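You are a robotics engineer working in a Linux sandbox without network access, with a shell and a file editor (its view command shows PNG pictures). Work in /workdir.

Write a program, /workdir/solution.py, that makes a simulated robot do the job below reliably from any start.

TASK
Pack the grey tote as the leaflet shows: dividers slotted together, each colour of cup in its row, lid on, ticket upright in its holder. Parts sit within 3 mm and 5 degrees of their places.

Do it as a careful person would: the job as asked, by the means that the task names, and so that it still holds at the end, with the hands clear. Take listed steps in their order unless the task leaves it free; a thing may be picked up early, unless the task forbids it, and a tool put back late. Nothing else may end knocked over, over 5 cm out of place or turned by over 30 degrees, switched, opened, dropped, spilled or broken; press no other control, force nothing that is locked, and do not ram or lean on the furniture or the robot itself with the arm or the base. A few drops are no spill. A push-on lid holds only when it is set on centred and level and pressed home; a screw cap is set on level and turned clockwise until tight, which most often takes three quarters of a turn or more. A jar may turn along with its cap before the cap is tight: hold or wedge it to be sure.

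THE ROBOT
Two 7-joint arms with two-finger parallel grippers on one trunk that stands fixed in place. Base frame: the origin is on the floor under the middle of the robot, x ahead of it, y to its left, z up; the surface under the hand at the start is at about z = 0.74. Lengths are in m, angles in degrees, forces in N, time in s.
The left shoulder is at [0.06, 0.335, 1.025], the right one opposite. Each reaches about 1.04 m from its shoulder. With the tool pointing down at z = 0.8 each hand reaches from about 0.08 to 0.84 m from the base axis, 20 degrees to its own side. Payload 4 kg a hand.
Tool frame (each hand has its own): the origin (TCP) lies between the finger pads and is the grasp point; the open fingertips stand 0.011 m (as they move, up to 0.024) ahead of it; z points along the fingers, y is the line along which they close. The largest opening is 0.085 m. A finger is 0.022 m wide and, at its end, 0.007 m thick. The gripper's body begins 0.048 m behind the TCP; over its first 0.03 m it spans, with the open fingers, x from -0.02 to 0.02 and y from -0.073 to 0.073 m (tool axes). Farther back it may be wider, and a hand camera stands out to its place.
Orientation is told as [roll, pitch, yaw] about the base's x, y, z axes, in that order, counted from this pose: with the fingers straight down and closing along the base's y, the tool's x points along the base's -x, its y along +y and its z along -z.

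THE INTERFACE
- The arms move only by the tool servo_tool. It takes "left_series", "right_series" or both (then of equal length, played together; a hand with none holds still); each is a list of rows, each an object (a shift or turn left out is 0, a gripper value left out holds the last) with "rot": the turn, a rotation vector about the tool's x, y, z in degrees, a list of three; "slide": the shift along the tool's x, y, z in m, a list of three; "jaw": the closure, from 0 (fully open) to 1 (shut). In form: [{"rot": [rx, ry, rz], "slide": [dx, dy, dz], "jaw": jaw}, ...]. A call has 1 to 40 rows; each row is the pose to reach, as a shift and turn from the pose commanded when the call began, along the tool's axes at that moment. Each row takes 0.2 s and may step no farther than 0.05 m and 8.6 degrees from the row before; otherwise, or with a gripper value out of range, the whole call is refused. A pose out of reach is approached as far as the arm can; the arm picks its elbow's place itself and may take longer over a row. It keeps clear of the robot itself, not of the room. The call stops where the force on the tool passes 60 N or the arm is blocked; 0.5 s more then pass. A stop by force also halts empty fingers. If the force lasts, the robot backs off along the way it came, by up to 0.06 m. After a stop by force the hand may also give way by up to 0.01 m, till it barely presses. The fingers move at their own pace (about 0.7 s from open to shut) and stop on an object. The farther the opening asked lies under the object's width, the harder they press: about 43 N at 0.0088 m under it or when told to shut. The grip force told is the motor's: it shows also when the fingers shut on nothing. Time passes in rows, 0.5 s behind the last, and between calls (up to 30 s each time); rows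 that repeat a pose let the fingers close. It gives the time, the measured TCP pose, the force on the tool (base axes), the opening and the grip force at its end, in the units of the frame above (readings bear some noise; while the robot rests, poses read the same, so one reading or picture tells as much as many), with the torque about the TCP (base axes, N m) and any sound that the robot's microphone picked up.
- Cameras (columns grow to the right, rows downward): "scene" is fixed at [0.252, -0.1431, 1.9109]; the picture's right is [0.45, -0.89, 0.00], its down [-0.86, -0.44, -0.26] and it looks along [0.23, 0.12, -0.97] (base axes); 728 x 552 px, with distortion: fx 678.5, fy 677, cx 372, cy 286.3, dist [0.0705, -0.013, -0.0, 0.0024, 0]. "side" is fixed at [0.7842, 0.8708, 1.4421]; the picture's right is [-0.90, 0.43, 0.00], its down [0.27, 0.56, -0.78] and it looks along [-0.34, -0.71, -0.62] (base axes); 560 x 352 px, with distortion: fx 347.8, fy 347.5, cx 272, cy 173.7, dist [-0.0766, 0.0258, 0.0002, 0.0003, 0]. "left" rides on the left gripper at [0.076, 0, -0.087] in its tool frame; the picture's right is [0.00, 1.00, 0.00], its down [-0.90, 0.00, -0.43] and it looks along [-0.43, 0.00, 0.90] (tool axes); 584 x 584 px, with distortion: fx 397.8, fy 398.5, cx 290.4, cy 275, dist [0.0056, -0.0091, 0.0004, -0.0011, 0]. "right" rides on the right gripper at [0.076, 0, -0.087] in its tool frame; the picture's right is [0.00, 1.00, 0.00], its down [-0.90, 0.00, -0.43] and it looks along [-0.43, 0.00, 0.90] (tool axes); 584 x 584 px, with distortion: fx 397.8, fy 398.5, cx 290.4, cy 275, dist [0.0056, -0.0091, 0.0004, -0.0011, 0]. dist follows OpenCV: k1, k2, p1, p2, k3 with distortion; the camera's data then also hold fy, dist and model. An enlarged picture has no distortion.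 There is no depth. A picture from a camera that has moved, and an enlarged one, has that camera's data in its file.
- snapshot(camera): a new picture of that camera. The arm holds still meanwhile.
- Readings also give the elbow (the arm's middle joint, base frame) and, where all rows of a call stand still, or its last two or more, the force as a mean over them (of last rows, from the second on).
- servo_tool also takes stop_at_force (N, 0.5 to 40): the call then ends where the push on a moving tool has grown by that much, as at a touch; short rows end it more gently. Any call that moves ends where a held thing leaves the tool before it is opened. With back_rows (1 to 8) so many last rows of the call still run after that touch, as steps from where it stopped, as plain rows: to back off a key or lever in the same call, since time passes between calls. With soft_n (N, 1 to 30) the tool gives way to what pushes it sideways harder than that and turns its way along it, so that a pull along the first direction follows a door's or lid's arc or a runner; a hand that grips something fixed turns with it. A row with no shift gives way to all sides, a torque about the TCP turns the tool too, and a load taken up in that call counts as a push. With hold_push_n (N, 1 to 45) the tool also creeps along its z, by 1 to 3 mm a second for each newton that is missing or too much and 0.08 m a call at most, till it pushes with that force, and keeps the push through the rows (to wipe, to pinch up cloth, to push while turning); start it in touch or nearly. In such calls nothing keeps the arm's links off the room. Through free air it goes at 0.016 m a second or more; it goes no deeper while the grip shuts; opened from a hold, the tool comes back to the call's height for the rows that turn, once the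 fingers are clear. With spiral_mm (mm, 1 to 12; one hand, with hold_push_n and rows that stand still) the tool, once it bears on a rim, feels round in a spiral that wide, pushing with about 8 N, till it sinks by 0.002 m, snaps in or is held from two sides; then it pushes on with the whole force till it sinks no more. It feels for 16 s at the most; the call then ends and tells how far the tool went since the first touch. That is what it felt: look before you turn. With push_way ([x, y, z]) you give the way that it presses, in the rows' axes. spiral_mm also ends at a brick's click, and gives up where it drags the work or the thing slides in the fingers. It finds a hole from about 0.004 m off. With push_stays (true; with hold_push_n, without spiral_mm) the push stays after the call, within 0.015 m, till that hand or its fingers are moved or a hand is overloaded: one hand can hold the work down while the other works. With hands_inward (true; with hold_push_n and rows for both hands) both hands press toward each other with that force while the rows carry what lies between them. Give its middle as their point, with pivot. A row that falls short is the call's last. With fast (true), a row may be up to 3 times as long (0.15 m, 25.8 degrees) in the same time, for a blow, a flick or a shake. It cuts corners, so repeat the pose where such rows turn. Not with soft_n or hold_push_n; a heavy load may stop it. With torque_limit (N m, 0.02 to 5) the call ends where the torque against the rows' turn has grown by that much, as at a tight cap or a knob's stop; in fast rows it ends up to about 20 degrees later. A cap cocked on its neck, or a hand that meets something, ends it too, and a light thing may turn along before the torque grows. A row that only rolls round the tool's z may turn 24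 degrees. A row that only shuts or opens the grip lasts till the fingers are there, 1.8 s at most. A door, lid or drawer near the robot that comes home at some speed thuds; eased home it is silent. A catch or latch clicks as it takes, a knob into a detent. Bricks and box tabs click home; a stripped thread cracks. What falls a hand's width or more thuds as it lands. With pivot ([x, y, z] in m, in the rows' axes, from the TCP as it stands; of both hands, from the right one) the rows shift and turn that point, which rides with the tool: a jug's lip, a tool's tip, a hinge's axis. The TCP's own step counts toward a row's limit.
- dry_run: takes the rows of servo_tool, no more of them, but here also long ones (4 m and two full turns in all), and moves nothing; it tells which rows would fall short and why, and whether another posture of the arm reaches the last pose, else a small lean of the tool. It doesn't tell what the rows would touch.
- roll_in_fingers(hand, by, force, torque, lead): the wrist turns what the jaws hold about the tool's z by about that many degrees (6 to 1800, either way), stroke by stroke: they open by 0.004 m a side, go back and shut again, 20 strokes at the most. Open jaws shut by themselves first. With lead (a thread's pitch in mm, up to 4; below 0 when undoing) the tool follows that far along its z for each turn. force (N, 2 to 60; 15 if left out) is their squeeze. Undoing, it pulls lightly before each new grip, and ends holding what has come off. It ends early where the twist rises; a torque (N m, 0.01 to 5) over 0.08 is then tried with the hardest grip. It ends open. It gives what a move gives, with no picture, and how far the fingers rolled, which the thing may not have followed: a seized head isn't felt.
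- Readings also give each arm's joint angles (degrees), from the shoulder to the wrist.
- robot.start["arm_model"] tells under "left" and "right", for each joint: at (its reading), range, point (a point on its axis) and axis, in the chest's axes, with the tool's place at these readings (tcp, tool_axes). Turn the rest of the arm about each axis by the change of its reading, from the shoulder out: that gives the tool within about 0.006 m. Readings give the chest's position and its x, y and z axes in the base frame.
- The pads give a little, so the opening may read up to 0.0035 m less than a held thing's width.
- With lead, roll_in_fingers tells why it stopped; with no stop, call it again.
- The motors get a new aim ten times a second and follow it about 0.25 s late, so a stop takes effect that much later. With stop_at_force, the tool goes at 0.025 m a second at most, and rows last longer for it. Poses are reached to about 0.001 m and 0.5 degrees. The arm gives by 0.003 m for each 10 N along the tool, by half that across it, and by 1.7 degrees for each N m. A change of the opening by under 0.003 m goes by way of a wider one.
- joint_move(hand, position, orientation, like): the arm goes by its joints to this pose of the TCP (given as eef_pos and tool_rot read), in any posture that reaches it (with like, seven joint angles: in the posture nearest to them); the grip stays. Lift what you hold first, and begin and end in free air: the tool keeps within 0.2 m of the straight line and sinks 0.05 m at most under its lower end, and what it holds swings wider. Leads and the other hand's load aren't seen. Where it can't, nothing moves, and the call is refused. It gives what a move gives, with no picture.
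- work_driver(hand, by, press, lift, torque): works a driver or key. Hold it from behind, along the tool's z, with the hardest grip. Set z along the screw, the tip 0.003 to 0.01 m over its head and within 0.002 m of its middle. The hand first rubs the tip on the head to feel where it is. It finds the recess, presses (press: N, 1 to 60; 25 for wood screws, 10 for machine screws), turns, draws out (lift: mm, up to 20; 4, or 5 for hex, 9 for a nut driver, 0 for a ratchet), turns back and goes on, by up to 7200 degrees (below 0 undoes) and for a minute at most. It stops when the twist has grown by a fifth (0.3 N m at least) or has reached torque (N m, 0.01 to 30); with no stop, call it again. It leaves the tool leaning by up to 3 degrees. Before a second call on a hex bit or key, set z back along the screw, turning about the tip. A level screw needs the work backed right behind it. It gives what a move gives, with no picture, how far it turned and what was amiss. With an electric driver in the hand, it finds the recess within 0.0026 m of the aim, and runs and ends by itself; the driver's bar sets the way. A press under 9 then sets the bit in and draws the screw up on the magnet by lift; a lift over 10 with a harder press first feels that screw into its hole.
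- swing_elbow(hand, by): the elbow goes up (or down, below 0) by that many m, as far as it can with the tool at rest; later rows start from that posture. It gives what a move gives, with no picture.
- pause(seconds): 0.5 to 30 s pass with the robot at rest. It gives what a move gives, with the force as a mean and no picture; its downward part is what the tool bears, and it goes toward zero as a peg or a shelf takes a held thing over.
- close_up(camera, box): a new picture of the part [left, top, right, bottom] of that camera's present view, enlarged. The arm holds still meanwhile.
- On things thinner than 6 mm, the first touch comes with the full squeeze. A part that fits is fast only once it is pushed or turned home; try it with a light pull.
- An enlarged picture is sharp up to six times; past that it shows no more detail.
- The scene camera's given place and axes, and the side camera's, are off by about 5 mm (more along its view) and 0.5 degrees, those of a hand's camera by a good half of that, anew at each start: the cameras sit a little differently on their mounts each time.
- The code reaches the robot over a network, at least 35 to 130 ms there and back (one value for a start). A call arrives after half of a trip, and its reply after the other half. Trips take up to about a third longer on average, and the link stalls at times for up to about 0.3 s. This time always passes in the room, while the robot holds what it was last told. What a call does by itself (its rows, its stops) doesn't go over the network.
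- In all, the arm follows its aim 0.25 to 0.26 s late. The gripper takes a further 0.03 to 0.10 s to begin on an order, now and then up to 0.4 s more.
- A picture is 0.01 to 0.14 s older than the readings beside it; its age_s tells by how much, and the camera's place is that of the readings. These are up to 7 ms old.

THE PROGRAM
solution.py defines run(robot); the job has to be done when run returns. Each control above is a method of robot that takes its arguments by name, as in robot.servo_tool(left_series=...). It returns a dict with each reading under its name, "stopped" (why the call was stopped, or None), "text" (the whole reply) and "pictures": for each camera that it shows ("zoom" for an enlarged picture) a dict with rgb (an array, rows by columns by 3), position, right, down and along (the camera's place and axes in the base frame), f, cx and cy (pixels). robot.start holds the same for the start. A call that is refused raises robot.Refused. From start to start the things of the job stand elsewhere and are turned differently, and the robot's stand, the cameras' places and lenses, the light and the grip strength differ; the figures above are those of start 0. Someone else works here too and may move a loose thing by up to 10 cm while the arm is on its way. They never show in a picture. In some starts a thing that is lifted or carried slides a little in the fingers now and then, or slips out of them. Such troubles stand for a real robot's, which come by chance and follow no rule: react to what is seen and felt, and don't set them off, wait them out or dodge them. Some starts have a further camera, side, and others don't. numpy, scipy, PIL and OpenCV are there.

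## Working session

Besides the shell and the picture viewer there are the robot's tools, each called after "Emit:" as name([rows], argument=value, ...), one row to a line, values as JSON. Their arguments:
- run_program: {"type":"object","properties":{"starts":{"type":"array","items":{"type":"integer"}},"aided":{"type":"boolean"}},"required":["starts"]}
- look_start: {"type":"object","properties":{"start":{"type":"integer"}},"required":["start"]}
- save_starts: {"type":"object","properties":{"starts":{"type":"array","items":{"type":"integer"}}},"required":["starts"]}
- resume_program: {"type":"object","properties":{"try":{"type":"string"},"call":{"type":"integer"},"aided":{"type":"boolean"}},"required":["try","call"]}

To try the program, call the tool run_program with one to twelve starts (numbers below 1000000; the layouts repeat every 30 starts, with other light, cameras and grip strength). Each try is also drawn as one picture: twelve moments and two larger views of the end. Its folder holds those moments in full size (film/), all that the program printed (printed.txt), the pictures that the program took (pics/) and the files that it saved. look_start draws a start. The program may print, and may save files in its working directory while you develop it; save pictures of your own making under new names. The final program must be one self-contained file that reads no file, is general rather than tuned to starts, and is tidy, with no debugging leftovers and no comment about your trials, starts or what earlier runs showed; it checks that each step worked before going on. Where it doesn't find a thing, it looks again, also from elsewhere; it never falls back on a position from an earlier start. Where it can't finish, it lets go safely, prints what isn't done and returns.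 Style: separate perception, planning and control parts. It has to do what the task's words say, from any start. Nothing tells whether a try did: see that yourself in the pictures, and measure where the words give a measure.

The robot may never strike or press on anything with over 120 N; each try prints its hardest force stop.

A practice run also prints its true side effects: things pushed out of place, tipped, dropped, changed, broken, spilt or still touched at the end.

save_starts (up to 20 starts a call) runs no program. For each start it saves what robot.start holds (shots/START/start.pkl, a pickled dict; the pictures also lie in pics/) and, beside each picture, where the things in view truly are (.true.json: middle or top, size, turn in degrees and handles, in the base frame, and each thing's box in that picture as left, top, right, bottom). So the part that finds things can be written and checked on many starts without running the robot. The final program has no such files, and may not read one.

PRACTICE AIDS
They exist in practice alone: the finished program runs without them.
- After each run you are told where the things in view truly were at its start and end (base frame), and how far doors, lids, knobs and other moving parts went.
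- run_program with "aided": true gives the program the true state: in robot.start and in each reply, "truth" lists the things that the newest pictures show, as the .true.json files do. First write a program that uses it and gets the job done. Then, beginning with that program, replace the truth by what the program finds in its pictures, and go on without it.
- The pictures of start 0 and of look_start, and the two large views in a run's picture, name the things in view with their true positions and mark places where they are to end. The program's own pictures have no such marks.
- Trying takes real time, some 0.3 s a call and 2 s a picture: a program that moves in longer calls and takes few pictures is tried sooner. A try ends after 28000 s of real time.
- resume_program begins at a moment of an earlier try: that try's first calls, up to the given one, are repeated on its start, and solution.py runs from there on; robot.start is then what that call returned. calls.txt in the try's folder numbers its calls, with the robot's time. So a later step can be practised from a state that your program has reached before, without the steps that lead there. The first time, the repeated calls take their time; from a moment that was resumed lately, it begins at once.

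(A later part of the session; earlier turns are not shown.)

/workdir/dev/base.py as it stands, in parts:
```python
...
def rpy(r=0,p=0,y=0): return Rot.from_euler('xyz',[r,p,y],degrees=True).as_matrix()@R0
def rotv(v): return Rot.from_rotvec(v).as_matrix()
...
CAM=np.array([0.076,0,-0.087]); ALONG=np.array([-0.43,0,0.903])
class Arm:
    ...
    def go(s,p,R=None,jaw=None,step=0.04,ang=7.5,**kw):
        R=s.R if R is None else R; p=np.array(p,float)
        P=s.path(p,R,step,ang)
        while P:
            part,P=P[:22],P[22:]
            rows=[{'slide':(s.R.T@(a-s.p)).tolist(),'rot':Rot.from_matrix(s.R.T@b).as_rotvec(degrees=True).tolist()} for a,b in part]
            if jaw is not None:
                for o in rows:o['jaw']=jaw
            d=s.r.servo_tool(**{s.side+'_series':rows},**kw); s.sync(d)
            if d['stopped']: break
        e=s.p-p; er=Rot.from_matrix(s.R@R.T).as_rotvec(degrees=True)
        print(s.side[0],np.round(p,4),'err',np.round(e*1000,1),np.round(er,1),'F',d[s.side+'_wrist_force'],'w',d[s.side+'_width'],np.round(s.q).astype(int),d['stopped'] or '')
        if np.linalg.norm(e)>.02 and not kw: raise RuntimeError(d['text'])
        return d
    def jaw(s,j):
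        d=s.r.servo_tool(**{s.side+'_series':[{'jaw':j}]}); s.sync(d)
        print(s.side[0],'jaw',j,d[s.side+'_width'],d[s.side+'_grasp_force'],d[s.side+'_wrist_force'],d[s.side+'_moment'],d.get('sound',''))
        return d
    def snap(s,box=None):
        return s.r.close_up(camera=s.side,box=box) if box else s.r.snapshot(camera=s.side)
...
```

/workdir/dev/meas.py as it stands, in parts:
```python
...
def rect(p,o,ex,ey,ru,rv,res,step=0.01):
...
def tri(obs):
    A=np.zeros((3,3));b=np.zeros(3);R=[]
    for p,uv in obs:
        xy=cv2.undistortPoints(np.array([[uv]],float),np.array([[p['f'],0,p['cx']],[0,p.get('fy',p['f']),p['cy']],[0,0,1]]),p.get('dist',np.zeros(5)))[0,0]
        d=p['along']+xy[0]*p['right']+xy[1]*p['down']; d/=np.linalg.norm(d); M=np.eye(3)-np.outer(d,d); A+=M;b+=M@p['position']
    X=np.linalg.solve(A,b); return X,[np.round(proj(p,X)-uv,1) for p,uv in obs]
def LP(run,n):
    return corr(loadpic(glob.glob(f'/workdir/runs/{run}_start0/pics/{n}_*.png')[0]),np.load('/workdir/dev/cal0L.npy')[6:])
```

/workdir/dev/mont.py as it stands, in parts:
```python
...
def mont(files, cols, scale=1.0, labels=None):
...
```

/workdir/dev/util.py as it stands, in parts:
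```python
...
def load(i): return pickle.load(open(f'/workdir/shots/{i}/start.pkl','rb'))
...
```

View /workdir/v/a.png

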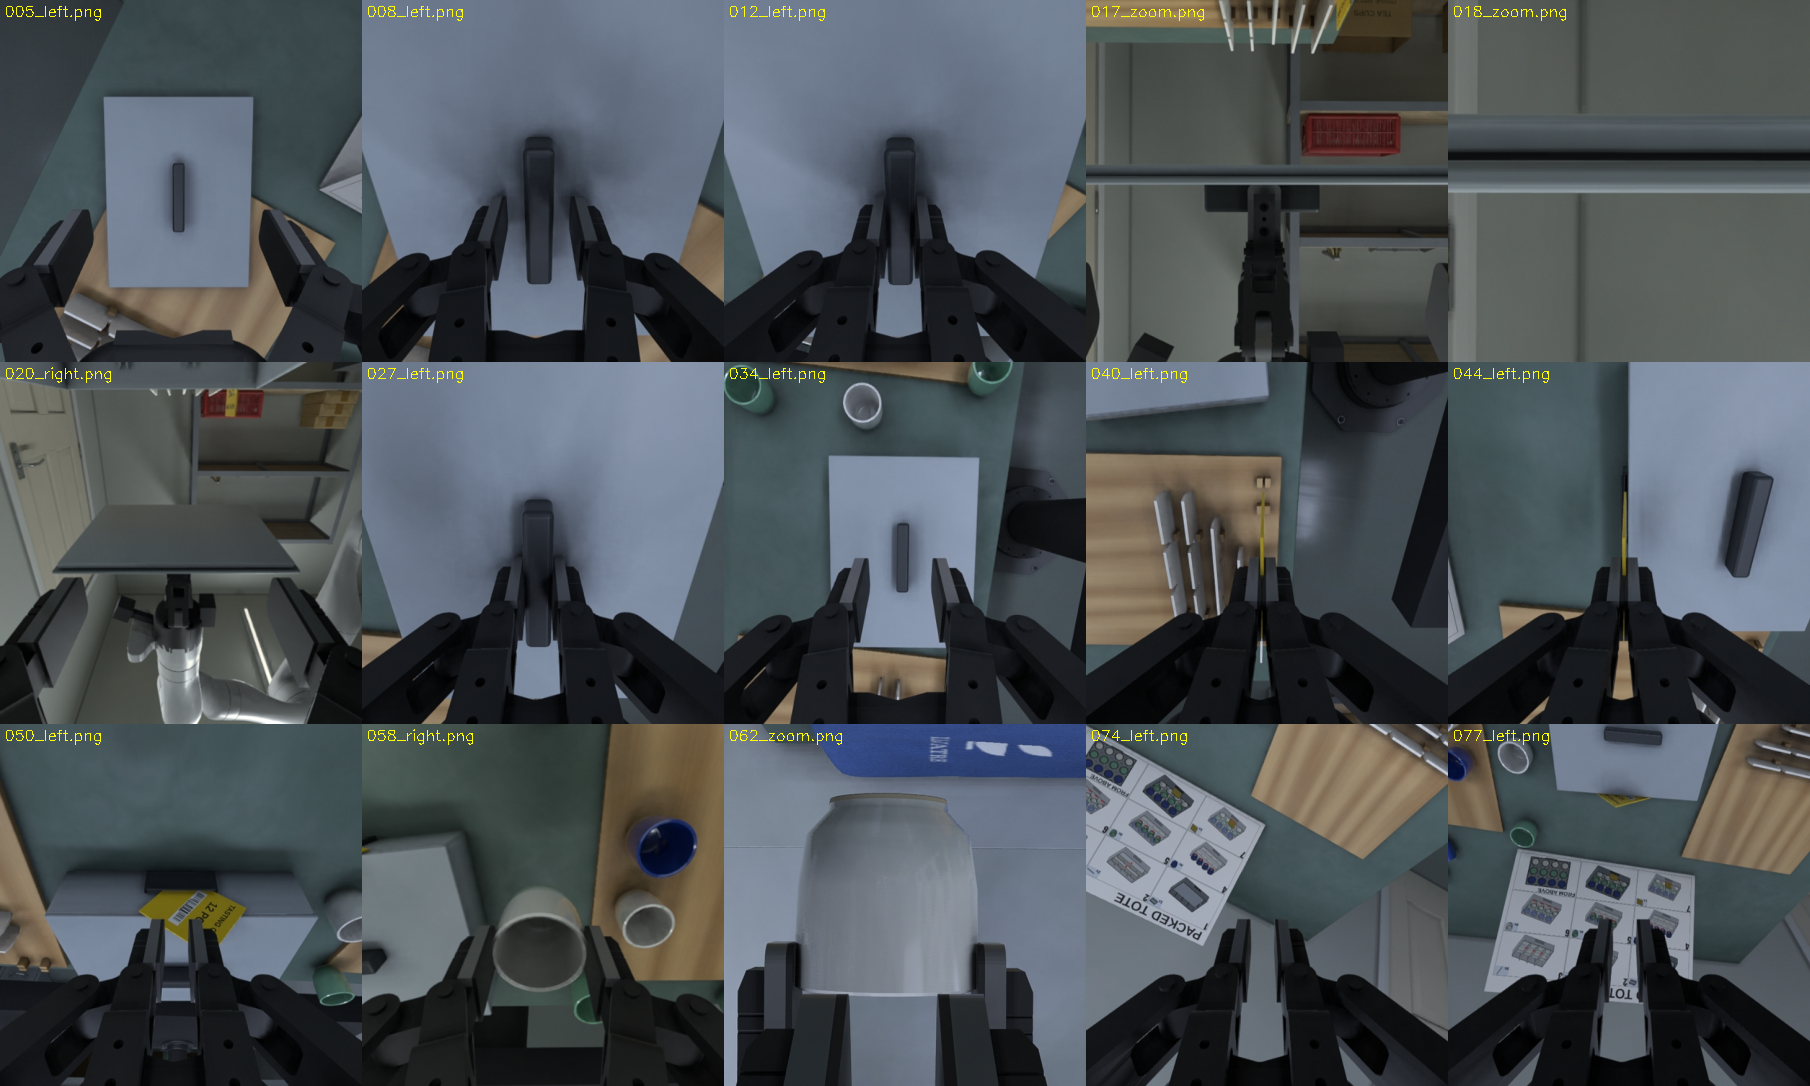

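```bash
cd /workdir/dev
cat > m2.py <<'E'
from meas import *
ez=np.array([0,0,1.])
a=rect(LP('009','062'),[0.479,-0.151,0.8925],[1,0,0],ez,(-.028,.028),(-.003,.052),0.0001,0.005)
yaw=np.radians(27.9); ex=np.array([np.cos(yaw),np.sin(yaw),0]); ey=np.cross(ez,ex)
p=LP('009','005')
ims=[rect(p,[0.6705,0.4212,0.757],ex,ey,(sx*.116-.012,sx*.116+.012),(sy*.087-.012,sy*.087+.012),0.0001,0.005) for sx in(1,-1) for sy in(1,-1)]
h=rect(p,[0.6705,0.4212,0.775],ex,ey,(-.048,.048),(-.012,.012),0.0002,0.01)
H=np.zeros((620,1060,3),np.uint8); H[:a.shape[0],:a.shape[1]]=a
m=mont(ims,2,1,['']*4); H[:m.shape[0],570:570+m.shape[1]]=m; H[490:490+h.shape[0],570:570+h.shape[1]]=h
cv2.imwrite('../v/a.png',H)
p1,p2,p3=LP('009','074'),LP('009','077'),LP('003','003'); k=584/362; s=584/642.4
print('bottom left',tri([(p1,np.array([1265-1086,822-724])*k),(p2,np.array([1694-1448,875-724])*k),(p3,np.array([1825-1284,1521-1284])*s)]))
print('bottom right',tri([(p2,np.array([1519-1448,849-724])*k),(p3,np.array([1363-1284,1519-1284])*s)]))
sc=load(0)['pictures']['scene']; sd=load(0)['pictures']['side']
print('top left',tri([(p1,np.array([1203-1086,946-724])*k),(sd,np.array([128,255]))]))
print('top right',tri([(sc,np.array([573,72])),(sd,np.array([74,104]))]))
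print('bottom',tri([(sc,np.array([297,124])),(sd,np.array([176,249]))]))
E
python3 m2.py
```

```text
bottom left (array([0.75456306, 0.26272844, 0.74866388]), [array([-1.2,  1.8]), array([ 0.6, -0.2]), array([-0.3, -2.6])])
bottom right (array([ 0.74483439, -0.14396913,  0.76107874]), [array([0. , 0.1]), array([-0. , -0.1])])
top left (array([0.87174551, 0.31918403, 0.96049843]), [array([ 56.4, -21.5]), array([-20.3, -33.7])])
top right (array([ 0.90597451, -0.15299617,  0.99992916]), [array([ 2.9, -4.1]), array([2.6, 1. ])])
bottom (array([0.75176404, 0.26165194, 0.75164426]), [array([ 3.1, -3.2]), array([3.4, 0.3])])
```

View /workdir/v/a.png

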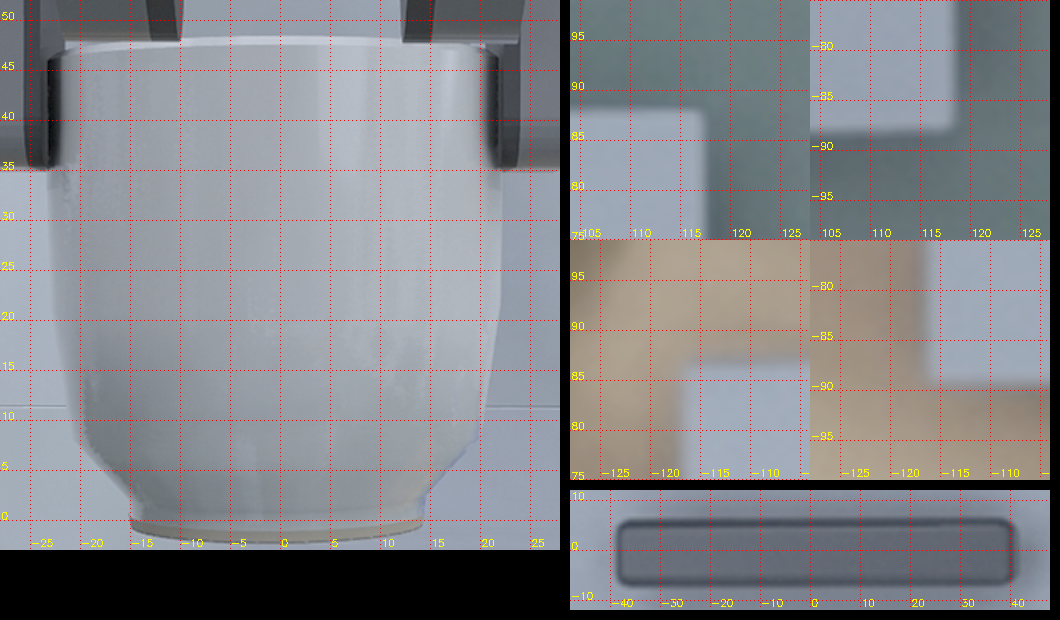

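```bash
cd /workdir
cat dev/base.py > solution.py; cat >> solution.py <<'E'
def run(robot):
    L=Arm(robot,'left'); R=Arm(robot,'right')
    log=open('log.txt','w')
    def view(A,cam,tw,roll):
        M=rpy(0,14,tw); M=rotv(np.array([0,-1.,0])*np.radians(roll))@M
        A.go(np.array(cam)-M@CAM,M,torque_limit=5); return A.snap()
    R.go([0.35,-0.45,1.05],rpy(0,0,-90),torque_limit=5)
    view(L,[0.55,0.36,1.25],90,5); view(L,[0.55,0.02,1.25],90,8)
    L.go([0.3,0.5,1.05],rpy(0,0,120),torque_limit=5)
    view(R,[0.47,-0.10,1.22],-90,0); view(R,[0.47,-0.38,1.22],-90,0); view(R,[0.65,-0.38,1.2],-90,15); view(R,[0.62,-0.10,1.2],-90,15)
    R.go([0.3,-0.5,1.05],rpy(0,0,-120),torque_limit=5)
    T=robot.snapshot(camera='scene')['truth']
    print(robot.dry_run(right_series=[{'slide':[0.3,0,0.1],'rot':[0,0,40]},{'slide':[0.9,0,0.1]}]),file=log)
    cs=[t for t in T if 'cup' in t['name'] and t['tilt']<5]
    cs.sort(key=lambda t:np.linalg.norm(np.array(t['centre'])[:2]-[0.55,-0.3]))
    out=[]; k=0
    for n in range(16):
        if k>=5: break
        t=cs[k]; depth=(0.012,0.026)[n%2]
        M=rpy(0,0,-180); p=np.array(t['centre'])+UP*(0.023-depth+0.021)
        R.go(p+UP*0.06,M,jaw=0.3); R.go(p,M,step=0.02,stop_at_force=8); R.jaw(0.56); t0=R.last['time_s']
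        if not 0.043<R.last['right_width']<0.048: out.append('miss'); k+=1; R.jaw(0.3); R.go(R.p+UP*0.1); continue
        lost=None
        for i,q in enumerate(([0,0,.08],[0,.15,.08],[0,-0.0,.08])):
            d=R.go(p+q,M,torque_limit=5)
            if d['stopped'] or d['right_width']<0.042: lost=i; break
        if lost is not None:
            out.append(f"LOST d{depth*1000:.0f} leg{lost} at {np.round((R.p-p)*1000)} t{d['time_s']-t0:.1f}"); k+=1; R.go(p+UP*0.15); R.snap(); continue
        Ts=[u for u in R.snap()['truth'] if t['name']==u['name']]
        u=min(Ts,key=lambda u:np.linalg.norm(np.array(u['centre'])-R.p)); e=np.array(u['centre'])-R.p-(np.array(t['centre'])-p)
        out.append(f"{-e[2]*1000:.0f}"+(f"/t{u['tilt']}" if u['tilt']>1 else '')+(f"/xy{np.round(e[:2]*1000)}" if abs(e[:2]).max()>.003 else ''))
        R.go(p+UP*0.02); R.go(p-UP*0.002,M,step=0.005,stop_at_force=4); R.jaw(0.3); R.go(R.p+UP*0.06)
        t['centre']=[u['centre'][0],u['centre'][1],t['centre'][2]]
    print(' '.join(out))
E
sed -i 's/if np.linalg.norm(e)>.02 and not kw: raise/if np.linalg.norm(e)>.3 and not kw: raise/; s/^        print(s.side\[0\],np.round(p,4)/        if np.linalg.norm(e)>.004 and not d["stopped"] and "stop_at_force" not in kw: print(s.side[0],np.round(p,4)/; s/^        print(s.side\[0\],.jaw./        if 0: print(s.side[0],"jaw"/' solution.py
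```

```text
(no output)
```

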